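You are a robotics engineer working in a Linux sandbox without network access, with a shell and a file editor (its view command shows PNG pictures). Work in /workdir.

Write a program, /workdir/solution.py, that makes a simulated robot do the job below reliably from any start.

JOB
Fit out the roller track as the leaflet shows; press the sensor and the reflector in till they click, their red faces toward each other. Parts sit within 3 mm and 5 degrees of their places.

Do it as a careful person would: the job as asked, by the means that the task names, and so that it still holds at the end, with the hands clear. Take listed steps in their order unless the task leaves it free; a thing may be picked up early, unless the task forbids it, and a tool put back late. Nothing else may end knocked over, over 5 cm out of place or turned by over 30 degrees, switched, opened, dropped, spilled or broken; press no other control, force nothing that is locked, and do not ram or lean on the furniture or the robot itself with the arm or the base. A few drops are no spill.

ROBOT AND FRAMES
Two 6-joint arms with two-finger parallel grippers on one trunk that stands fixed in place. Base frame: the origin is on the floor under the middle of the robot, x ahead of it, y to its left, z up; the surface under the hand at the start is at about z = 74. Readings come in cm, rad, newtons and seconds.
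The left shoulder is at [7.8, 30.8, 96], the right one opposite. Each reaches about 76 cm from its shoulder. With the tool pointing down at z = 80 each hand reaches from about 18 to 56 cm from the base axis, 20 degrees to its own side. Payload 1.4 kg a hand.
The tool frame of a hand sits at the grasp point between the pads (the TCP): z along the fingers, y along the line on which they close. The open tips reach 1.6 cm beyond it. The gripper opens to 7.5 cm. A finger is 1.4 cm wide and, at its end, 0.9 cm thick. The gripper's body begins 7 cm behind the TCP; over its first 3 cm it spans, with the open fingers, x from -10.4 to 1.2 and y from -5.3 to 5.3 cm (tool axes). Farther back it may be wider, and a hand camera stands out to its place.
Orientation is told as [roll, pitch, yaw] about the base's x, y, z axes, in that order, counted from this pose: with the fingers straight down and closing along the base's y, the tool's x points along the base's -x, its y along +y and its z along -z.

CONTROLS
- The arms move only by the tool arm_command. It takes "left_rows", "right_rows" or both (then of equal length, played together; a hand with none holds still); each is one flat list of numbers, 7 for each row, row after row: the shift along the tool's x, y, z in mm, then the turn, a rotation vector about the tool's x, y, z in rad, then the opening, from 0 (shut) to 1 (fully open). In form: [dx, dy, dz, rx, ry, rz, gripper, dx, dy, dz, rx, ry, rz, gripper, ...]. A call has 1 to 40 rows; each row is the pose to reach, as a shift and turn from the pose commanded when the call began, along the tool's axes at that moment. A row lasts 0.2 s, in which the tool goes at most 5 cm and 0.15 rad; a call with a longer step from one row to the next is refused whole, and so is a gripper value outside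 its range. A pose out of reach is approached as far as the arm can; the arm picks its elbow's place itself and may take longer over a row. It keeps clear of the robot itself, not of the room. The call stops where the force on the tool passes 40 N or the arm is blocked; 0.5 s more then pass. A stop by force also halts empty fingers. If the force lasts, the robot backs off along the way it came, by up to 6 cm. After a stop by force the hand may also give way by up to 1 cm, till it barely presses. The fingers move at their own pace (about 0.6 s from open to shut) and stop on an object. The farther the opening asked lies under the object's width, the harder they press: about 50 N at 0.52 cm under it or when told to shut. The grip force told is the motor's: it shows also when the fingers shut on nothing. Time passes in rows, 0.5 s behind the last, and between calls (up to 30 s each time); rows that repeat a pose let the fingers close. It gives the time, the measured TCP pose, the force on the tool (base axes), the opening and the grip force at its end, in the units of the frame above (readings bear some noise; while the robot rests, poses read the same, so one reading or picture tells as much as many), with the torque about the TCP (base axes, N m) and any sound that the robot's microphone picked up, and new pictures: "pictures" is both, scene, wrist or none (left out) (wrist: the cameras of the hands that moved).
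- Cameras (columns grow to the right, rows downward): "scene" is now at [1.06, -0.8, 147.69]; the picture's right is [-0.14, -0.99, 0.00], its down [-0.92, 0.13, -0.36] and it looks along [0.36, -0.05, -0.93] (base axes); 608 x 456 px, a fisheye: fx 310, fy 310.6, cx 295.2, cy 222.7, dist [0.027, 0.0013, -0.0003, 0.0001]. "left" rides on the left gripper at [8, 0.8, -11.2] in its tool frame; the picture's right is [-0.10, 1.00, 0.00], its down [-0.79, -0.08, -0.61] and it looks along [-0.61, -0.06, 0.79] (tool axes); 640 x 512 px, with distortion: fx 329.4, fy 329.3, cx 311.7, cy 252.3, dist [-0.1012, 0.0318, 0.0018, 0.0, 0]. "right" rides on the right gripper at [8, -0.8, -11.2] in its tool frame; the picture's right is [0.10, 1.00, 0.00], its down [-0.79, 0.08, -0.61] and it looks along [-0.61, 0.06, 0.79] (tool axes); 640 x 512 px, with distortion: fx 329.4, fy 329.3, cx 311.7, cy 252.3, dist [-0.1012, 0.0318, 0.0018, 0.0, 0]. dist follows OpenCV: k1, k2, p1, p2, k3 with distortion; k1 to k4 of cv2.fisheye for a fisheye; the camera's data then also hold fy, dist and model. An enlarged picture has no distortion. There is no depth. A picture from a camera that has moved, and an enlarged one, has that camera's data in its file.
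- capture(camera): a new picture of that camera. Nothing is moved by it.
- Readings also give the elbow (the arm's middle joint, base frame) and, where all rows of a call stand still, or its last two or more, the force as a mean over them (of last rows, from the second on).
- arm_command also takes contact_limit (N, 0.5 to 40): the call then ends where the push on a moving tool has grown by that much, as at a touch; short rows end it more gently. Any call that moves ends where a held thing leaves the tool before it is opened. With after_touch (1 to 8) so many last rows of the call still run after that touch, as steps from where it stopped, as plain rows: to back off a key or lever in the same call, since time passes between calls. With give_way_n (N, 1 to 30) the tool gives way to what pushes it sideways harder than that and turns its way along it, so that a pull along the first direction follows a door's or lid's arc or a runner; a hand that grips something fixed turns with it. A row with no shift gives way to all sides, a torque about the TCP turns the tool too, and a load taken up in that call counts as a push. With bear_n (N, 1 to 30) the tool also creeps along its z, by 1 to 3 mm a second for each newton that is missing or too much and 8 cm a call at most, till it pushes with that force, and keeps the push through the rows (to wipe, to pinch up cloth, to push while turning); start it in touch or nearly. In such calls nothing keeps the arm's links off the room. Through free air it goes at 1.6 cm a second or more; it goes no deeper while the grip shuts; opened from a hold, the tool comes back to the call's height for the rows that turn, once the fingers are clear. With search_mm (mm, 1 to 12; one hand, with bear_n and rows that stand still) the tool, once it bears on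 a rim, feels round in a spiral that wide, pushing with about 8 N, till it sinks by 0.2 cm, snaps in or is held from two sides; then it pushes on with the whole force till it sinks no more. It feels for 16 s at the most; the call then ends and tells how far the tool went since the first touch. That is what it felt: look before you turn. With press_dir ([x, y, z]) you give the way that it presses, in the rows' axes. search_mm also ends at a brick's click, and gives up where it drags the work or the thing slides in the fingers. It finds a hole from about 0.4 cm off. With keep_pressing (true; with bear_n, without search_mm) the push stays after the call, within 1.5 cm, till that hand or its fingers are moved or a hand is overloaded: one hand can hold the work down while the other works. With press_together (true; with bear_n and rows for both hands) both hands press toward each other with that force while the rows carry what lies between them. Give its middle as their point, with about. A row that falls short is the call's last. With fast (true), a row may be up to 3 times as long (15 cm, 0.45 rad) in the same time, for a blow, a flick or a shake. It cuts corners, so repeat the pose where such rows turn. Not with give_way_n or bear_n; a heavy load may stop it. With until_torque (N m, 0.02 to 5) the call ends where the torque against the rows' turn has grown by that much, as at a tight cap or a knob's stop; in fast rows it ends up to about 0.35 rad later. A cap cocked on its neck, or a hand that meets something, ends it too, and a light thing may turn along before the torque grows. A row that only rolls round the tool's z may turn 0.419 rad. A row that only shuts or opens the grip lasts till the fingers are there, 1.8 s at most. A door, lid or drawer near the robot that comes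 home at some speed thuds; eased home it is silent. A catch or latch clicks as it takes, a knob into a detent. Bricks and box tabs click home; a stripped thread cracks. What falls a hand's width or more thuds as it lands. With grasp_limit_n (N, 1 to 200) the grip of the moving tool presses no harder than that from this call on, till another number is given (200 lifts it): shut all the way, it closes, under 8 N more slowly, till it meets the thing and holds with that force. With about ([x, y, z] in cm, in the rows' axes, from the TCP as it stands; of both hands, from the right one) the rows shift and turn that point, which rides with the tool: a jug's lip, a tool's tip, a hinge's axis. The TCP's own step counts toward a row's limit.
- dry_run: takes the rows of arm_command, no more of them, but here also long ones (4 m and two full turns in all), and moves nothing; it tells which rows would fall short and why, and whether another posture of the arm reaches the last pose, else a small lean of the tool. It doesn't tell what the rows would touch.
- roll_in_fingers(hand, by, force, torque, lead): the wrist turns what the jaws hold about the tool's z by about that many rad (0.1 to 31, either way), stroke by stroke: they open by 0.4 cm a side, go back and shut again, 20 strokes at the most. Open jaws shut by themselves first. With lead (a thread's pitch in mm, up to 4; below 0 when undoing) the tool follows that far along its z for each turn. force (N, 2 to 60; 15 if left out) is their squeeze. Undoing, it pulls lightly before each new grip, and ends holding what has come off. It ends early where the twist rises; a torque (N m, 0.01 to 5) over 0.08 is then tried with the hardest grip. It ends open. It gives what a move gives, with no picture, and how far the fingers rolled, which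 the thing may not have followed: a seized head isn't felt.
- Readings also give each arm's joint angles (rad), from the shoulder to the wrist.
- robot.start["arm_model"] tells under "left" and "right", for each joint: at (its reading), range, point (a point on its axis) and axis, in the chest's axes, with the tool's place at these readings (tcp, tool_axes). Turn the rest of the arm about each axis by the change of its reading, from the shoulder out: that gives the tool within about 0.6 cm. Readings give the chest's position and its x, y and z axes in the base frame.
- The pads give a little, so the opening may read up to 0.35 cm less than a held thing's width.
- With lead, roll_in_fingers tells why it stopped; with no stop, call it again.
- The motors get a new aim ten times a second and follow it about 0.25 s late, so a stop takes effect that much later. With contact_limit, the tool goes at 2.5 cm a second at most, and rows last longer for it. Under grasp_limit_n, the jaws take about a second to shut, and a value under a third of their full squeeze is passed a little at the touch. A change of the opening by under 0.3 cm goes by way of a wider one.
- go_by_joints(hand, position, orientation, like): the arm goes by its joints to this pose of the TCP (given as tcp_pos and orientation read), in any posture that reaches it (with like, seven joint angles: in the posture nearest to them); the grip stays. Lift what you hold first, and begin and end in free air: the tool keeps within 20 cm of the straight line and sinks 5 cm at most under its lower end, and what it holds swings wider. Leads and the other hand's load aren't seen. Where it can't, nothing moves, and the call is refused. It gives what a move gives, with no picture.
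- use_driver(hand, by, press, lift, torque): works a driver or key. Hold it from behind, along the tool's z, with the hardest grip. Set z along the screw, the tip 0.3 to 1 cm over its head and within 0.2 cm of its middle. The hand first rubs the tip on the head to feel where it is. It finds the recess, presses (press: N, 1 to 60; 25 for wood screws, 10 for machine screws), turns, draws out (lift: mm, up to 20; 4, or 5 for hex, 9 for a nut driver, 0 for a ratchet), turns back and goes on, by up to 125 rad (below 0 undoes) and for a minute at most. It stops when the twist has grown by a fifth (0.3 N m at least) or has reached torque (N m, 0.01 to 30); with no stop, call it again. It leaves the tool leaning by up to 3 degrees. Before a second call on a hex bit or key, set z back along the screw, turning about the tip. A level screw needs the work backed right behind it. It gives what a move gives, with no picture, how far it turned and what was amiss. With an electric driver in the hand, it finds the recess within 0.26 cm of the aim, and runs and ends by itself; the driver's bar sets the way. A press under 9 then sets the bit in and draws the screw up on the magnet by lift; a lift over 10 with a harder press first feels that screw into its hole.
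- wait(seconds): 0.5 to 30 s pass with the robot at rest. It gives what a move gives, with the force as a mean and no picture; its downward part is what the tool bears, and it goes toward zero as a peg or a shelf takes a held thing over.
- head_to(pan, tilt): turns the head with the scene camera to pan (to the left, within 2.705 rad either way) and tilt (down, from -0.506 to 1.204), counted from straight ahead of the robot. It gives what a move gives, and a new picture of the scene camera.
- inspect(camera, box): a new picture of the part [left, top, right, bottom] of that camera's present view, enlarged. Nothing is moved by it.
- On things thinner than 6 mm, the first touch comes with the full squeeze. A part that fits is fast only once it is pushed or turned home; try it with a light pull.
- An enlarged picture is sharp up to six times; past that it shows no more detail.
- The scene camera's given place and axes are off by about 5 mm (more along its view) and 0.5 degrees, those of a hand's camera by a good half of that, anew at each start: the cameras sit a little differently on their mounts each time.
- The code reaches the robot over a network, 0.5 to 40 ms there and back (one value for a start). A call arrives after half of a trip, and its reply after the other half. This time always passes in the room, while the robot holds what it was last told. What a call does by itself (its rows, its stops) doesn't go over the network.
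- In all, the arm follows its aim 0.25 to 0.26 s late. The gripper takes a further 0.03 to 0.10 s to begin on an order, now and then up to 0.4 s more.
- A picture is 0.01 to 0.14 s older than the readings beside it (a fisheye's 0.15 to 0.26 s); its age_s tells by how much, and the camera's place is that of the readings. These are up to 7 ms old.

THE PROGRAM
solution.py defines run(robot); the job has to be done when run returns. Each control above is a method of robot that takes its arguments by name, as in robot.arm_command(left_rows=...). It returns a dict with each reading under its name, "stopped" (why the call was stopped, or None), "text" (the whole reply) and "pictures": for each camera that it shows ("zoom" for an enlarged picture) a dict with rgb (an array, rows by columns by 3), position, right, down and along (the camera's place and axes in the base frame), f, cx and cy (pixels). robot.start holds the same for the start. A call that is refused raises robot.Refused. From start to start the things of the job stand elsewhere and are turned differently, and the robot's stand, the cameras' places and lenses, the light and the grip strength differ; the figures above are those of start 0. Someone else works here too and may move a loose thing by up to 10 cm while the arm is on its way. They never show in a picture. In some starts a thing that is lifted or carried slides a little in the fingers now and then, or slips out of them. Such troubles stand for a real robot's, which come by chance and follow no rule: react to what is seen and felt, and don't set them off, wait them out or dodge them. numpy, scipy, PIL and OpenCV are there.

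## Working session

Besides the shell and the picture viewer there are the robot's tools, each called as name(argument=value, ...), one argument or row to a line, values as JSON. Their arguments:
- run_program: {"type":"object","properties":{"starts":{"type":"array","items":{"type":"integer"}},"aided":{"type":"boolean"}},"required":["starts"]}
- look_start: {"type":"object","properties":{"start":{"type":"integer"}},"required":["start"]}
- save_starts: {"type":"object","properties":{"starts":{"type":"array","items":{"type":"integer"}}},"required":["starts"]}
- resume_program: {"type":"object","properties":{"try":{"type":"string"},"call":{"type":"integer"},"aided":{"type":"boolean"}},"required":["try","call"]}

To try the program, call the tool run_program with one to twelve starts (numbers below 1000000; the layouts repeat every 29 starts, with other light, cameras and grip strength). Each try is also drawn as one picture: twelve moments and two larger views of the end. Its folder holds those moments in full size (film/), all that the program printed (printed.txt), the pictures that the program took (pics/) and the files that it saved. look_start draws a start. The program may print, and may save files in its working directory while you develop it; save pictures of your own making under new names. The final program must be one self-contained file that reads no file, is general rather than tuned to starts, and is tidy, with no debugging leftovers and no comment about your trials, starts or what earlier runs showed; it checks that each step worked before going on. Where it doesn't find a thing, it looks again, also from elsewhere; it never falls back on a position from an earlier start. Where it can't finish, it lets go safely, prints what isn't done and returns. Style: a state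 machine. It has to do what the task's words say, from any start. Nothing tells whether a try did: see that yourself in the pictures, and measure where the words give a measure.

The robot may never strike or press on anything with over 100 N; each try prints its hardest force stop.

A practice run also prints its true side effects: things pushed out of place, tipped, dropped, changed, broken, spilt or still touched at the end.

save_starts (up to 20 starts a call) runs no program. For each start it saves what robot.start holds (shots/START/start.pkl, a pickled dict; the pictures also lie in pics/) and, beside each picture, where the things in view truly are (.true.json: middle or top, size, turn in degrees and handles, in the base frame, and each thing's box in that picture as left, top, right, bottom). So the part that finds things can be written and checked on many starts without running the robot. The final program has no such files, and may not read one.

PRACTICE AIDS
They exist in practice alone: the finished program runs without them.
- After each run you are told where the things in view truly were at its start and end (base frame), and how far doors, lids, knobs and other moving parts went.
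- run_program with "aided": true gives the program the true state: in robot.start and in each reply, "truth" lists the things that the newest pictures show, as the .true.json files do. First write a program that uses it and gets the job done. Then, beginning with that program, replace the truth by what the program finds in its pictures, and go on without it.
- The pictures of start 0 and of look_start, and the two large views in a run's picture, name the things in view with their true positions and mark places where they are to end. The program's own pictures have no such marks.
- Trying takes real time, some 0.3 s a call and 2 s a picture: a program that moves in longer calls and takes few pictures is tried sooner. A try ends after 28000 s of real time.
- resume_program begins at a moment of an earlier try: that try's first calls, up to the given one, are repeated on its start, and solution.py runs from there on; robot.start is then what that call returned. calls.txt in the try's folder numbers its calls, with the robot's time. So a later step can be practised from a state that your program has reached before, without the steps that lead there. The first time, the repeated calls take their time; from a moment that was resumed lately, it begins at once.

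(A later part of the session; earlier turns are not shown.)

```bash
cd /workdir && grep -nE "^==|MOVE|  f[0-9]+ |SETBACK" runs/020_start4/log.txt | awk '/MOVE side guide/{p=1} p' | cut -c1-210 | head -120
```

```text
548:  MOVE side guide right from [1.6 -31.2 1.0] to [5.2 1.3 6.4] cost 0.5 tilt 7/7 spin 0 pad [0.0 -4.2] depth 1.05 gap 1.30/1.30
549:== approach call 350 t 671 real 726
552:  f117 locate e0.65 p1.00 s0.30 at[-0.31 0.07 -0.25][-0.2 0.3 0.2] sd[0.020 0.008 0.029]
553:  f118 part side guide e0.56 p0.85 s0.89 at[1.95 -30.90 1.04][-0.7 -2.2 91.1] sd[0.248 0.014 0.129]
554:  f119 part side guide e0.65 p0.91 s0.73 at[3.20 -26.59 0.85][0.3 -0.1 92.0] sd[0.039 0.022 0.071]
555:  f120 part end stop e0.48 p0.97 s0.30 at[10.17 -38.65 3.68][-0.3 0.1 -1.3] sd[0.147 0.185 0.138]
556:== grasp call 353 t 680 real 736
558:  f121 locate e0.62 p1.00 s0.29 at[0.00 -0.00 0.01][0.0 -0.1 0.0] sd[0.020 0.007 0.023]
559:  f122 part side guide e0.33 p0.65 s0.87 at[1.68 -29.38 1.33][0.4 -2.9 90.4] sd[0.281 0.031 0.125]
560:  # SETBACK the side guide is not where it was seen
561:== survey call 355 t 684 real 740
564:  f123 survey sid [10.2 -29.3 0.5] m0.73; sid [3.3 -26.7 0.6] m0.69; end [10.0 -38.5 5.0] m0.68; sen [21.0 -41.6 2.7] m0.72
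565:== calibrate call 366 t 691 real 810
566:== look_around call 366 t 691 real 810
568:  f124 locate e0.67 p1.00 s0.22 at[-0.00 -0.23 -0.18][-0.2 -0.1 0.1] sd[0.024 0.009 0.055]
569:  f125 survey sid [10.2 -29.3 0.5] m0.73; sid [3.3 -26.7 0.6] m0.69; end [10.0 -38.5 5.0] m0.68; sen [21.0 -41.6 2.7] m0.72
571:  f126 locate e0.73 p1.00 s0.40 at[0.13 -0.03 0.10][-0.2 -0.1 0.0] sd[0.010 0.008 0.017]
572:  f127 survey sid [10.2 -29.3 0.5] m0.73; sid [3.3 -26.7 0.6] m0.69; end [10.0 -38.5 5.0] m0.68; sen [21.0 -41.6 2.7] m0.72; ref [11.3 -12.7 2.9] m0.60
573:== choose call 370 t 755 real 879
574:  MOVE side guide right from [3.3 -26.7 0.6] to [5.2 1.3 6.4] cost 14.0 tilt 8/7 spin 1 pad [0.0 -1.0] depth 1.35 gap 0.12/1.30
575:== approach call 370 t 755 real 884
577:  f128 locate e0.67 p1.00 s0.28 at[0.14 -0.12 -0.06][-0.1 -0.1 -0.4] sd[0.020 0.010 0.027]
578:  f129 part side guide e0.65 p0.95 s0.58 at[3.35 -26.59 0.64][-0.8 0.1 92.1] sd[0.329 0.029 0.331]
579:  f130 part side guide e0.61 p0.95 s0.49 at[10.55 -29.17 0.64][-2.9 -4.9 91.8] sd[0.076 0.043 0.392]
580:  f131 part end stop e0.63 p0.89 s1.00 at[10.20 -38.65 3.41][-0.9 -0.1 0.1] sd[0.085 0.054 0.074]
581:== grasp call 372 t 768 real 896
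583:  f132 locate e0.64 p1.00 s0.28 at[-0.02 0.02 -0.04][-0.1 0.1 -0.0] sd[0.020 0.010 0.023]
584:  f133 part side guide e0.65 p0.95 s0.56 at[3.14 -26.64 0.82][-0.2 -0.2 92.1] sd[0.328 0.029 0.292]
596:== carry call 384 t 790 real 914
601:== align call 388 t 801 real 923
602:  f134 locate e0.78 p1.00 s0.14 at[-0.00 0.08 0.17][0.2 0.3 0.1] sd[0.010 0.013 0.015]
603:  f135 held side guide e0.56 p0.88 s0.51 at[5.23 0.94 9.21][-3.5 -0.3 -0.1] sd[0.018 0.270 0.072]
608:  f136 locate e0.72 p1.00 s0.15 at[0.12 -0.10 -0.01][-0.0 0.2 -0.2] sd[0.010 0.013 0.013]
609:  f137 held side guide e0.57 p0.88 s0.48 at[4.94 1.38 8.30][0.9 0.2 0.3] sd[0.012 0.275 0.107]
617:== insert call 398 t 818 real 941
631:  f138 locate e0.73 p1.00 s0.11 at[-0.01 0.08 -0.04][0.1 0.1 -0.1] sd[0.010 0.017 0.013]
632:  f139 held side guide e0.56 p0.87 s0.48 at[5.19 1.02 6.43][-1.3 -0.5 -0.0] sd[0.012 0.273 0.105]
634:== release call 409 t 845 real 964
638:== check call 412 t 851 real 969
639:  f140 locate e0.70 p1.00 s0.23 at[-0.03 -0.03 0.09][0.0 0.0 0.0] sd[0.012 0.014 0.020]
640:  f141 part side guide e0.65 p0.92 s0.80 at[5.19 1.12 6.66][-1.3 1.0 -0.1] sd[0.079 0.257 0.113]
642:  # SETBACK the side guide does not sit right
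643:== choose call 413 t 851 real 979
644:  MOVE side guide left from [5.2 1.1 6.7] to [5.2 1.3 6.4] cost 0.5 tilt 8/7 spin 1 pad [0.0 -4.2] depth 1.05 gap 1.30/1.30
645:== approach call 413 t 851 real 979
648:  f142 locate e0.65 p1.00 s0.23 at[-0.09 -0.12 0.05][-0.1 0.1 -0.2] sd[0.012 0.015 0.021]
649:  f143 part side guide e0.75 p0.97 s0.87 at[5.13 1.26 6.38][0.2 7.4 -0.2] sd[0.015 0.116 0.250]
650:== grasp call 416 t 870 real 994
652:  f144 locate e0.77 p1.00 s0.16 at[0.05 0.19 0.02][-0.0 0.1 0.3] sd[0.010 0.012 0.016]
653:  f145 part side guide e0.63 p0.96 s0.91 at[5.11 1.17 6.15][-0.7 4.6 -0.0] sd[0.084 0.060 0.092]
664:== carry call 427 t 890 real 1010
669:== align call 431 t 896 real 1018
670:  f146 locate e0.77 p1.00 s0.12 at[-0.08 0.08 0.15][0.1 0.3 -0.0] sd[0.013 0.017 0.016]
671:  f147 held side guide e0.55 p0.84 s0.43 at[5.18 1.22 6.20][2.6 -1.2 179.8] sd[0.046 0.080 0.223]
684:  f148 locate e0.78 p1.00 s0.13 at[0.10 -0.12 -0.15][-0.1 -0.0 -0.0] sd[0.012 0.016 0.016]
685:  f149 held side guide e0.55 p0.83 s0.42 at[5.07 1.37 8.81][-0.7 -0.4 179.9] sd[0.037 0.077 0.219]
694:== insert call 450 t 929 real 1052
706:  f150 locate e0.76 p1.00 s0.11 at[-0.03 0.04 -0.03][0.1 0.0 -0.1] sd[0.013 0.020 0.015]
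707:  f151 held side guide e0.54 p0.85 s0.44 at[5.12 1.25 6.39][0.4 0.8 180.0] sd[0.038 0.075 0.215]
709:== release call 459 t 942 real 1066
713:== check call 462 t 948 real 1071
714:  f152 locate e0.70 p1.00 s0.15 at[0.06 0.14 0.00][0.5 0.2 0.0] sd[0.014 0.013 0.020]
715:  f153 part side guide e0.79 p0.97 s0.84 at[5.19 1.36 6.61][3.1 0.1 -179.7] sd[0.014 0.106 0.199]
717:== choose call 463 t 948 real 1073
718:  MOVE side guide right from [10.2 -29.3 0.5] to [-5.2 1.3 6.4] cost 3.5 tilt 16/15 spin 1 pad [0.0 -3.2] depth 1.60 gap 1.30/1.30
719:== approach call 463 t 948 real 1074
722:  f154 locate e0.67 p1.00 s0.17 at[-0.06 0.04 -0.08][-0.0 -0.2 0.2] sd[0.027 0.015 0.045]
723:  f155 part side guide e0.78 p0.93 s0.83 at[10.16 -29.13 0.60][-0.5 -0.8 91.0] sd[0.128 0.022 0.240]
724:  f156 part end stop e0.57 p0.89 s1.00 at[10.28 -38.68 3.31][-0.3 -0.4 0.2] sd[0.057 0.036 0.063]
725:== grasp call 466 t 960 real 1083
727:  f157 locate e0.67 p1.00 s0.17 at[0.08 0.04 -0.06][-0.1 -0.0 -0.2] sd[0.028 0.015 0.044]
728:  f158 part side guide e0.77 p0.91 s0.86 at[10.08 -29.18 0.79][-0.5 0.1 91.2] sd[0.112 0.017 0.168]
738:== carry call 476 t 977 real 1094
743:== align call 480 t 988 real 1103
744:  f159 locate e0.77 p1.00 s0.11 at[-0.09 0.15 -0.10][0.1 0.2 0.1] sd[0.009 0.018 0.020]
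745:  f160 held side guide e0.77 p0.91 s0.54 at[-4.99 0.92 9.50][-5.5 -0.2 -0.7] sd[0.011 0.077 0.080]
749:  f161 locate e0.73 p1.00 s0.12 at[0.12 -0.07 -0.01][0.1 -0.0 -0.3] sd[0.008 0.018 0.018]
750:  f162 held side guide e0.75 p0.90 s0.54 at[-5.39 1.34 8.50][-1.2 0.3 0.4] sd[0.012 0.082 0.075]
759:== insert call 490 t 1004 real 1119
770:  f163 locate e0.68 p1.00 s0.09 at[-0.01 -0.01 0.08][-0.1 -0.1 0.2] sd[0.008 0.014 0.012]
771:  f164 held side guide e0.77 p0.89 s0.54 at[-5.19 1.30 6.37][-0.0 -0.0 0.1] sd[0.012 0.081 0.070]
773:== release call 498 t 1016 real 1133
777:== check call 501 t 1023 real 1138
778:  f165 locate e0.81 p1.00 s0.18 at[-0.02 0.03 0.04][-0.1 0.3 0.1] sd[0.010 0.024 0.025]
779:  f166 part side guide e0.76 p0.88 s0.70 at[-5.22 1.28 6.37][-0.3 -0.1 0.1] sd[0.016 0.155 0.217]
781:== choose call 502 t 1023 real 1141
782:  MOVE end stop right from [10.3 -38.7 4.7] to [0.0 -14.3 5.8] cost 0.1 tilt 7/7 spin 0 pad [0.0 0.0] depth 0.21 gap 1.30/1.30
783:== approach call 502 t 1023 real 1141
785:  f167 locate e0.65 p1.00 s0.08 at[0.09 -0.21 -0.07][-0.0 -0.2 0.0] sd[0.047 0.018 0.071]
786:  f168 part end stop e0.67 p0.96 s1.00 at[10.18 -38.44 3.33][-0.1 -0.9 -0.4] sd[0.048 0.011 0.091]
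787:  f169 part sensor e0.42 p0.00 s0.07 at[21.00 -41.68 1.01][0.5 -1.3 -110.1] sd[0.195 0.071 0.140]
788:== grasp call 504 t 1028 real 1146
790:  f170 locate e0.68 p1.00 s0.05 at[0.17 0.04 -0.11][-0.0 -0.2 -0.2] sd[0.100 0.021 0.244]
791:  f171 part end stop e0.71 p0.94 s1.00 at[10.01 -38.46 3.68][0.3 0.2 -0.2] sd[0.034 0.009 0.063]
801:== carry call 514 t 1044 real 1161
806:== align call 518 t 1052 real 1169
807:  f172 locate e0.65 p1.00 s0.24 at[-0.10 0.09 0.09][0.2 -0.1 0.1] sd[0.012 0.008 0.029]
808:  f173 held end stop e0.67 p0.88 s0.65 at[0.19 -14.33 10.64][0.1 -0.0 -0.3] sd[0.039 0.014 0.059]
813:  f174 locate e0.64 p1.00 s0.21 at[0.02 -0.08 -0.01][-0.0 0.1 -0.0] sd[0.010 0.007 0.026]
814:  f175 held end stop e0.66 p0.90 s0.63 at[0.02 -14.27 9.36][0.1 -0.1 -0.1] sd[0.048 0.015 0.067]
821:== insert call 527 t 1066 real 1187
836:  f176 locate e0.65 p1.00 s0.18 at[-0.04 0.06 -0.01][0.1 -0.0 -0.0] sd[0.009 0.007 0.020]
837:  f177 held end stop e0.59 p0.87 s0.69 at[0.13 -14.29 5.79][-0.1 -1.4 0.1] sd[0.082 0.015 0.084]
839:== release call 539 t 1084 real 1210
843:== check call 542 t 1090 real 1216
844:  f178 locate e0.65 p1.00 s0.23 at[0.03 -0.02 0.07][0.0 -0.0 -0.1] sd[0.009 0.007 0.028]
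845:  f179 part end stop e0.70 p0.97 s0.75 at[0.24 -14.11 5.42][2.2 -2.5 0.7] sd[0.220 0.023 0.256]
847:  # SETBACK the end stop does not sit right
848:== choose call 543 t 1090 real 1219
849:  MOVE end stop right from [0.2 -14.2 6.8] to [0.0 -14.3 5.8] cost 0.3 tilt 3/0 spin 2 pad [0.0 0.0] depth 0.21 gap 0.80/1.30
850:== approach call 543 t 1090 real 1219
852:  f180 locate e0.66 p1.00 s0.25 at[-0.05 -0.07 0.01][0.0 0.3 -0.2] sd[0.009 0.008 0.026]
853:  f181 part end stop e0.72 p0.98 s0.75 at[0.10 -14.12 5.47][2.8 -1.7 0.5] sd[0.174 0.024 0.269]
854:  f182 part reflector e0.57 p0.55 s0.61 at[11.30 -12.72 1.01][0.6 -2.2 172.2] sd[0.130 0.062 0.132]
855:== grasp call 545 t 1092 real 1224
857:  f183 locate e0.65 p1.00 s0.19 at[-0.02 0.05 0.11][0.2 -0.0 0.0] sd[0.008 0.007 0.023]
858:  f184 part end stop e0.69 p0.97 s0.83 at[0.01 -14.06 5.70][3.8 -0.9 0.7] sd[0.103 0.051 0.127]
868:== carry call 555 t 1110 real 1241
873:== align call 559 t 1116 real 1248
874:  f185 locate e0.64 p1.00 s0.26 at[-0.17 0.06 0.12][0.1 0.2 0.1] sd[0.008 0.007 0.028]
```

```bash
cd /workdir && cat dev/show.py dev/tk.py | head -80; head -40 runs/020_start4/log.txt | cut -c1-250
```

```text
# show.py RUN n n n ... [-c] crop to the fitted shape; [-r] raw without dots -> pics/show.png
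from tk import *
def rec(run,n): return pickle.load(open(glob.glob(f'/workdir/runs/{run}*')[0]+'/dbg/f%03d.pkl'%int(n),'rb'))
def view(d):
    v=View(dict(rgb=cv2.imdecode(d['jpg'],1),f=d['f'],cx=d['centre'][0],cy=d['centre'][1]),d['camera'],d['tint']); v.nearness=cv2.imdecode(d['near'],-1).astype(np.float32)/1000; v.void=9.*(v.nearness>8).astype(np.float32); return v
if __name__=='__main__':
    a=[x for x in sys.argv[1:] if x[0]!='-']; ims=[]; S=next((int(x[2:]) for x in sys.argv if x.startswith('-s')),480)
    for n in a[1:]:
        run=a[0]
        if ':' in n: run,n=n.split(':')
        d=rec(run,n); im=cv2.imdecode(d['jpg'],1); uv=d['uv']; lo=np.zeros(2,int)
        if '-c' in sys.argv and len(uv):
            lo=np.maximum(uv.min(0)-35,0).astype(int); hi=(uv.max(0)+35).astype(int); im=im[lo[1]:hi[1],lo[0]:hi[0]]
        k=S/max(im.shape[:2]); im=cv2.resize(im,None,fx=k,fy=k,interpolation=cv2.INTER_AREA if k<1 else cv2.INTER_CUBIC)
        if '-r' not in sys.argv:
            for u,w in (uv-lo+.5)*k-.5: cv2.circle(im,(int(u*16),int(w*16)),9,(255,0,255),-1,cv2.LINE_AA,4)
        cv2.putText(im,'%s %s'%(n,d['name']),(3,12),0,.45,(255,255,0)); ims.append(im)
    save('show.png',tile(ims,min(len(ims),max(1,1500//S))))
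import sys; sys.path.insert(0,'/workdir/dev')
from lib import *
import pickle,glob,time
np.set_printoptions(precision=2,suppress=True,linewidth=170)
def save(fn,rgb): cv2.imwrite('/workdir/pics/'+fn,np.ascontiguousarray(rgb[:,:,::-1]))
def data(s): return pickle.load(open(sorted(glob.glob(f'/workdir/runs/01[23]_start{s}/D.pkl'))[-1],'rb'))
def tile(ims,cols):
    h=max(i.shape[0] for i in ims); w=max(i.shape[1] for i in ims)
    ims=[np.pad(i,((0,h-i.shape[0]),(0,w-i.shape[1]),(0,0))) for i in ims]; ims+=[ims[0]*0]*(-len(ims)%cols)
    return np.vstack([np.hstack(ims[k:k+cols]) for k in range(0,len(ims),cols)])
def ortho(views,z,x0,x1,y0,y1,s):
    P=lattice(np.arange(x1,x0,-1/s),np.arange(y1,y0,-1/s),[z]).reshape(len(np.arange(x1,x0,-1/s)),-1,3); out=np.zeros(P.shape,np.uint8)
    for v in views:
        uv=v.project(P)[0]; ok=sample(v.void,uv,cv2.INTER_NEAREST,9)==0; out[ok]=sample(v.rgb,uv)[ok]
    return out
def draw(im,v,sh,fr,col=(255,0,255),s=1):
    i=sh.edges_seen(local(fr,v.eye)); P=place(fr,sh.points[i]); P=P[v.shows(P)]
    for u,w in (v.project(P)[0]+.5)*s-.5: cv2.circle(im,(int(u*16),int(w*16)),10,col,-1,cv2.LINE_AA,4)
    return im
== find_track call 0 t 0 real 0
  c1 l n16  at[5.47 55.02 99.83] lag[-0.22 0.07 -0.11] w7.48 F[2 -1 0] 
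  c2 r n15  at[5.31 -55.06 99.71] lag[-0.02 -0.03 0.02] w7.51 F[1 0 -0] 
  f001 track e0.80 p1.00 s1.00 at[39.69 -1.79 74.33][-0.2 -0.3 0.0] sd[0.017 0.007 0.029]
  f002 leaflet e0.65 p1.00 s1.00 at[14.51 -1.20 0.02][-0.0 -0.0 -0.0] sd[0.034 0.028 0.035]
== survey call 5 t 8 real 16
  f003 survey ste [-4.2 26.1 1.8] m0.73; sid [1.6 -31.2 1.0] m0.73; ste [-6.3 48.6 1.2] m0.71; sid [3.1 -26.6 1.0] m0.70; bra [7.0 22.8 1.6] m0.70; end [10.0 -38.5 5.0] m0.67; ste [-6.1 17.7 2.2] m0.66; ste [-0.4 44.5 1.2] m0.64; sen [21.0 -41.6 2.7]
== calibrate call 14 t 14 real 49
  c15 l n20  at[-2.15 12.22 18.04] lag[0.15 -0.22 -0.04] w7.48 F[-1 1 0] 
  f004 mount e0.65 p1.00 s0.53 at[0.18 -0.08 -0.19][-0.1 -0.1 0.0] sd[0.011 0.010 0.026]
  f005 locate e0.71 p1.00 s0.54 at[-1.01 0.38 -0.17][-0.2 1.2 -3.9] sd[0.007 0.007 0.012]
  c17 l n7  at[-1.21 -5.79 15.25] lag[0.21 -0.21 -0.25] w7.48 F[2 -1 2] 
  f006 locate e0.72 p1.00 s0.46 at[0.03 -0.30 0.19][-0.5 0.1 0.1] sd[0.010 0.006 0.013]
  c19 l n13  at[0.07 21.66 14.95] lag[-0.07 0.34 0.05] w7.48 F[4 -2 1] 
  f007 locate e0.71 p1.00 s0.33 at[-0.14 0.50 -0.22][0.3 0.3 -0.0] sd[0.015 0.010 0.035]
  c21 l n9  at[-3.00 4.10 13.99] lag[0.00 -0.10 0.01] w7.48 F[0 1 0] 
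  f008 locate e0.73 p1.00 s0.41 at[0.11 -0.21 0.05][-0.2 0.0 -0.1] sd[0.005 0.010 0.012]
  c23 l n31  at[-35.00 56.61 25.80] lag[-0.01 -0.02 0.10] w7.48 F[1 2 -0] 
  c24 r n19  at[-2.09 -12.08 18.21] lag[0.09 0.08 -0.21] w7.51 F[-2 -1 -0] 
  f009 mount e0.64 p1.00 s0.52 at[-0.07 0.23 -0.09][-0.3 0.0 0.1] sd[0.012 0.010 0.029]
  f010 locate e0.73 p1.00 s0.65 at[-1.43 1.10 0.25][2.3 2.8 2.3] sd[0.007 0.008 0.012]
  c26 r n7  at[-1.14 5.88 15.09] lag[0.14 0.12 -0.09] w7.51 F[-7 -8 -2] 
  f011 locate e0.72 p1.00 s0.55 at[0.24 0.33 0.13][0.5 -0.1 0.1] sd[0.009 0.006 0.012]
  c28 r n12  at[0.19 -21.84 14.95] lag[-0.19 -0.16 0.05] w7.51 F[1 2 -2] 
  f012 locate e0.73 p1.00 s0.36 at[-0.26 -0.38 -0.10][-0.2 0.4 -0.1] sd[0.013 0.012 0.028]
  c30 r n9  at[-2.97 -4.18 13.84] lag[-0.03 0.18 0.16] w7.51 F[3 2 -1] 
  f013 locate e0.73 p1.00 s0.40 at[0.16 0.08 0.03][-0.1 -0.1 0.2] sd[0.005 0.009 0.012]
== look_around call 31 t 79 real 112
== choose call 31 t 79 real 112
  MOVE brake roller left from [7.0 22.8 1.6] to [0.0 -6.7 4.5] cost 0.4 tilt 9/15 spin 0 pad [0.0 0.0] depth 0.95 gap 1.30/1.30
== approach call 31 t 79 real 112
  c32 r n31  at[-35.33 -53.53 25.62] lag[-0.16 -0.03 0.07] w7.51 F[1 6 -3] 
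  c33 l n28  at[6.97 22.43 9.92] lag[-0.00 -0.17 -0.39] w4.81 F[3 -0 2] 
  f014 locate e0.67 p1.00 s0.30 at[-0.14 0.02 -0.05][-0.0 -0.0 -0.1] sd[0.013 0.011 0.033]
  f015 part brake roller e0.73 p0.97 s1.00 at[6.95 22.72 1.64][5.0 -4.9 90.3] sd[0.012 0.051 0.108]
  f016 part steel roller e0.77 p0.96 s1.00 at[-4.20 26.08 1.73][0.0 -0.5 0.1] sd[0.057 0.030 0.090]
  f017 part steel roller e0.74 p0.83 s1.00 at[-5.86 17.81 2.03][0.2 -1.0 14.0] sd[0.096 0.100 0.125]
== grasp call 34 t 93 real 129
  c35 l n6  at[7.10 22.35 5.54] lag[-0.15 0.01 -0.37] w4.81 F[0 1 1] 
  f018 locate e0.61 p1.00 s0.21 at[0.04 0.06 0.02][-0.1 -0.1 0.0] sd[0.017 0.011 0.050]
```

```bash
cd /workdir && python dev/show.py 020_start4 118 122 133 135 137 145 147 162 179 -s500
```

```text
(no output)
```

View /workdir/pics/show.png

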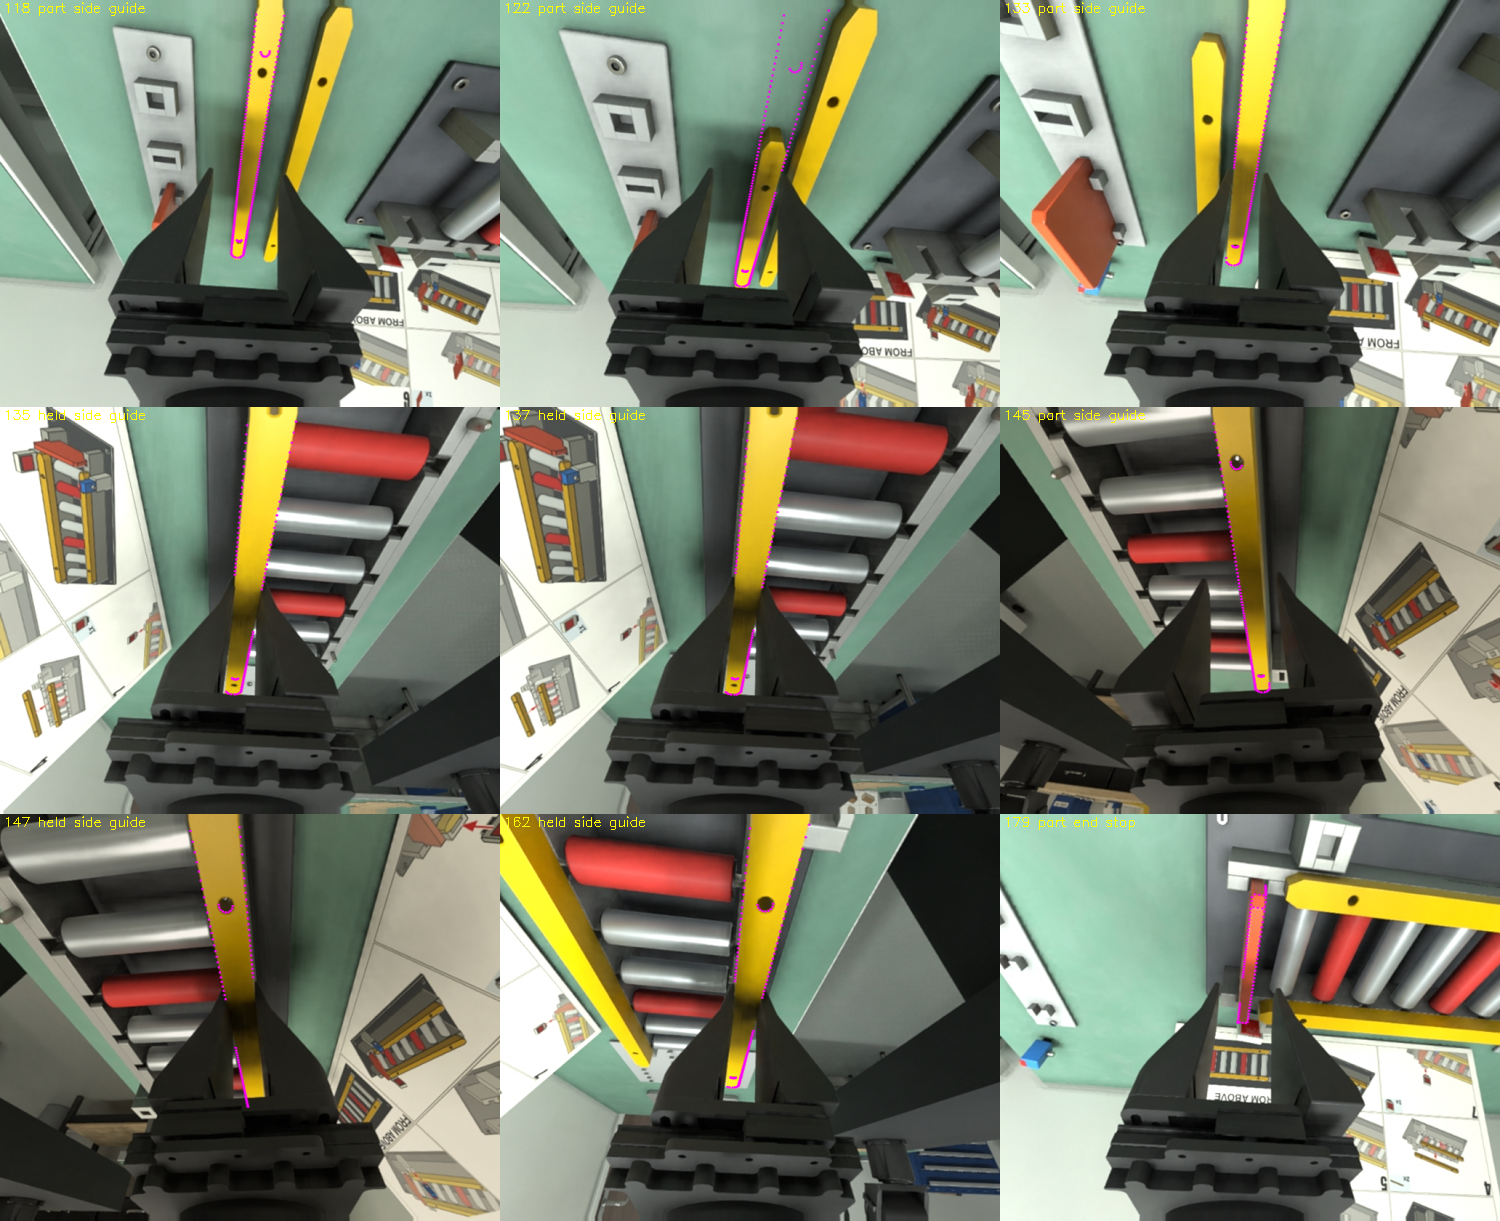

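```bash
cd /workdir && grep -nE "^==|MOVE|  f[0-9]+ [^l]|SETBACK" runs/020_start4/log.txt | awk -F: '$1>870' | grep -vE "== (carry|release|insert|grasp|calib)" | cut -c1-170 | head -90
```

```text
873:== align call 559 t 1116 real 1248
875:  f186 held end stop e0.35 p0.70 s0.78 at[0.59 -14.19 10.50][1.6 -4.8 1.3] sd[0.076 0.019 0.193]
876:  f187 held end stop e0.60 p0.68 s0.64 at[0.80 -14.27 10.58][3.3 -8.1 -0.8] sd[0.063 0.016 0.077]
881:  f189 held end stop e0.58 p0.75 s0.69 at[0.19 -14.28 9.53][0.6 -2.0 0.1] sd[0.052 0.014 0.078]
902:  f191 held end stop e0.59 p0.85 s0.64 at[-0.10 -14.27 7.72][0.1 0.8 0.3] sd[0.049 0.013 0.083]
904:== back_out call 577 t 1156 real 1296
905:  # SETBACK the end stop did not go in
907:== align call 578 t 1160 real 1300
909:  f193 held end stop e0.59 p0.84 s0.60 at[-0.16 -14.29 9.52][-0.2 1.9 0.3] sd[0.054 0.014 0.082]
917:  f195 held end stop e0.59 p0.81 s0.66 at[-0.04 -14.33 9.55][-0.3 -0.5 -0.2] sd[0.051 0.013 0.074]
937:  f197 held end stop e0.54 p0.86 s0.62 at[-0.07 -14.26 7.66][0.5 0.6 0.1] sd[0.052 0.013 0.093]
939:== back_out call 598 t 1201 real 1346
940:  # SETBACK the end stop did not go in
942:== align call 599 t 1204 real 1348
944:  f199 held end stop e0.60 p0.80 s0.58 at[-0.18 -14.23 9.40][-0.2 2.4 0.4] sd[0.051 0.019 0.080]
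952:  f201 held end stop e0.61 p0.82 s0.58 at[0.05 -14.36 9.38][-0.0 -0.7 -0.2] sd[0.064 0.018 0.086]
973:  f203 held end stop e0.59 p0.90 s0.58 at[-0.05 -14.28 7.42][0.1 0.2 -0.2] sd[0.056 0.014 0.086]
975:== back_out call 620 t 1247 real 1389
976:  # SETBACK the end stop did not go in
978:== align call 621 t 1251 real 1392
980:  f205 held end stop e0.60 p0.90 s0.58 at[-0.18 -14.27 9.38][-0.4 2.4 0.2] sd[0.043 0.018 0.073]
989:  f207 held end stop e0.57 p0.87 s0.60 at[-0.07 -14.27 9.02][0.1 0.3 0.3] sd[0.072 0.014 0.105]
1009:  f209 held end stop e0.61 p0.90 s0.58 at[0.01 -14.33 7.14][0.1 0.2 -0.5] sd[0.048 0.015 0.074]
1015:== check call 645 t 1300 real 1437
1017:  f211 part end stop e0.51 p0.93 s0.93 at[-0.56 -14.09 5.73][-8.7 30.8 -3.0] sd[0.041 0.014 0.144]
1019:  # SETBACK the end stop does not sit right
1020:== choose call 646 t 1300 real 1439
1021:  MOVE end stop right from [0.2 -13.9 6.9] to [0.0 -14.3 5.8] cost 1.4 tilt 9/29 spin -9 pad [0.1 0.0] depth 0.24 gap 0.80/1.30
1022:== approach call 646 t 1300 real 1439
1027:  f213 part end stop e0.70 p0.96 s0.92 at[-0.61 -14.12 5.65][-8.8 34.7 -3.0] sd[0.037 0.010 0.108]
1028:  f214 part reflector e0.50 p0.57 s0.47 at[11.22 -12.59 1.01][-0.0 -1.4 172.0] sd[0.127 0.043 0.140]
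1032:  f216 part end stop e0.70 p0.95 s0.92 at[-0.61 -14.14 5.62][-9.0 33.8 -2.8] sd[0.028 0.009 0.073]
1047:== align call 664 t 1329 real 1461
1049:  f218 held end stop e0.71 p0.82 s0.67 at[-0.09 -14.34 10.55][-0.5 1.2 -0.0] sd[0.045 0.013 0.042]
1054:  f220 held end stop e0.65 p0.93 s0.71 at[-0.16 -14.34 9.58][0.5 1.3 -0.3] sd[0.045 0.013 0.039]
1081:  f222 held end stop e0.41 p0.64 s0.69 at[0.19 -14.29 5.70][-0.1 -1.3 0.2] sd[0.177 0.018 0.060]
1082:  f223 held end stop e0.38 p0.70 s0.75 at[-0.03 -14.33 5.82][0.5 -0.2 0.1] sd[0.205 0.022 0.076]
1088:== check call 691 t 1373 real 1500
1090:  f225 part end stop e0.62 p0.91 s0.75 at[-0.11 -14.32 5.81][-0.3 0.4 0.3] sd[0.265 0.026 0.186]
1092:== choose call 692 t 1373 real 1503
1093:  MOVE sensor right from [21.0 -41.6 2.7] to [-7.4 -10.7 6.2] cost 1.9 tilt 23/22 spin 1 pad [0.0 0.3] depth 2.02 gap 1.30/1.30
1094:== approach call 692 t 1373 real 1503
1098:  f227 part sensor e0.70 p0.92 s1.00 at[21.40 -41.77 1.02][0.4 -0.8 -109.3] sd[0.075 0.035 0.102]
1102:  f229 part sensor e0.66 p0.92 s1.00 at[21.36 -41.84 1.10][0.6 -0.8 -108.9] sd[0.071 0.029 0.077]
1119:== align call 711 t 1408 real 1528
1121:  f231 held sensor e0.69 p0.76 s0.75 at[-7.28 -10.77 9.58][0.8 0.2 -0.4] sd[0.018 0.067 0.050]
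1127:  f233 held sensor e0.69 p0.71 s0.74 at[-7.51 -10.67 8.19][-3.4 0.1 0.2] sd[0.016 0.063 0.049]
1147:== check call 728 t 1437 real 1552
1149:  f235 part sensor e0.75 p0.90 s0.93 at[-7.40 -10.59 6.17][0.2 0.1 -0.1] sd[0.030 0.067 0.076]
1151:== choose call 729 t 1437 real 1554
1152:== tell_face call 729 t 1437 real 1555
1153:  # SETBACK the reflector's red face has not been seen
1156:  f237 part reflector e0.54 p0.56 s0.64 at[11.24 -12.71 0.99][0.4 -1.7 172.0] sd[0.139 0.059 0.130]
1157:== choose call 731 t 1442 real 1560
1158:  MOVE reflector right from [11.2 -12.7 2.9] to [7.4 -10.7 6.2] cost 2.0 tilt 22/22 spin 1 pad [0.2 0.0] depth 1.79 gap 1.30/1.30
1159:== approach call 731 t 1442 real 1560
1162:  f239 part reflector e0.49 p0.86 s0.77 at[11.33 -12.76 0.98][0.6 -0.0 -7.7] sd[0.071 0.032 0.095]
1166:  f241 part reflector e0.41 p0.78 s0.62 at[11.21 -12.65 1.01][0.2 0.3 -7.8] sd[0.095 0.035 0.090]
1167:  # SETBACK the reflector is not where it was seen
1168:== survey call 735 t 1448 real 1569
1171:  f242 survey 
1173:== look_around call 746 t 1458 real 1598
1176:  f244 survey ref [11.3 -12.7 2.9] m0.59
1177:== choose call 748 t 1478 real 1640
1178:== tell_face call 748 t 1478 real 1641
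1179:  # SETBACK the reflector's red face has not been seen
1182:  f246 part reflector e0.59 p0.56 s0.65 at[11.37 -12.66 0.96][-0.6 -2.8 171.8] sd[0.225 0.068 0.246]
1183:== choose call 750 t 1510 real 1663
1184:  MOVE reflector right from [11.4 -12.7 2.9] to [7.4 -10.7 6.2] cost 2.3 tilt 22/22 spin 1 pad [0.2 0.0] depth 1.79 gap 1.30/1.30
1185:== approach call 750 t 1510 real 1663
1188:  f248 part reflector e0.55 p0.86 s0.78 at[11.73 -12.72 0.93][1.5 -5.7 -7.2] sd[0.092 0.043 0.129]
1190:== choose call 752 t 1514 real 1668
1191:  MOVE reflector right from [11.4 -12.8 2.9] to [7.4 -10.7 6.2] cost 1.2 tilt 20/15 spin 1 pad [0.2 0.0] depth 1.31 gap 1.30/1.30
1192:== approach call 752 t 1514 real 1668
1195:  f250 part reflector e0.65 p0.88 s0.80 at[11.78 -12.72 0.78][1.5 -4.6 -6.9] sd[0.078 0.042 0.115]
1199:  f252 part reflector e0.56 p0.79 s0.73 at[11.71 -12.85 1.04][-0.6 -6.2 -7.8] sd[0.076 0.036 0.091]
1214:== align call 768 t 1541 real 1698
1216:  f254 held reflector e0.58 p0.82 s0.82 at[7.20 -10.90 9.38][-0.3 5.1 -0.8] sd[0.050 0.016 0.055]
1221:  f256 held reflector e0.59 p0.80 s0.81 at[7.32 -10.81 8.04][-0.2 1.6 -0.0] sd[0.054 0.016 0.052]
1241:  f258 held reflector e0.55 p0.60 s0.81 at[7.63 -10.67 6.22][-0.1 -0.9 -0.4] sd[0.057 0.022 0.053]
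1243:== press call 785 t 1566 real 1730
1249:== check call 789 t 1575 real 1737
1251:  f260 part reflector e0.61 p0.86 s0.90 at[7.87 -10.63 6.18][1.5 -5.0 1.0] sd[0.065 0.028 0.085]
1253:== choose call 790 t 1575 real 1739
1254:== verify call 790 t 1575 real 1739
1256:  f261 verify steel roller e0.64 p0.00 s0.56 at[-0.03 -2.77 4.44][0.1 0.2 -0.0] sd[0.084 0.015 0.129]
1259:  f263 part steel roller e0.78 p0.94 s0.81 at[-0.07 -2.71 4.45][-0.0 0.9 0.4] sd[0.016 0.027 0.100]
1260:  f264 verify steel roller e0.64 p0.00 s0.57 at[0.04 9.26 4.47][-0.0 -0.1 0.3] sd[0.084 0.019 0.128]
1264:  f266 part steel roller e0.75 p0.95 s0.80 at[0.06 9.24 4.54][0.0 0.6 0.1] sd[0.017 0.028 0.083]
1265:  f267 verify brake roller e0.59 p0.00 s0.57 at[0.05 -6.77 4.48][-0.3 -0.0 0.0] sd[0.084 0.021 0.129]
```

```bash
cd /workdir && python dev/show.py 020_start4 171 175 177 184 189 191 211 222 225 237 239 241 252 256 258 260 -c -s370
```

```text
(no output)
```

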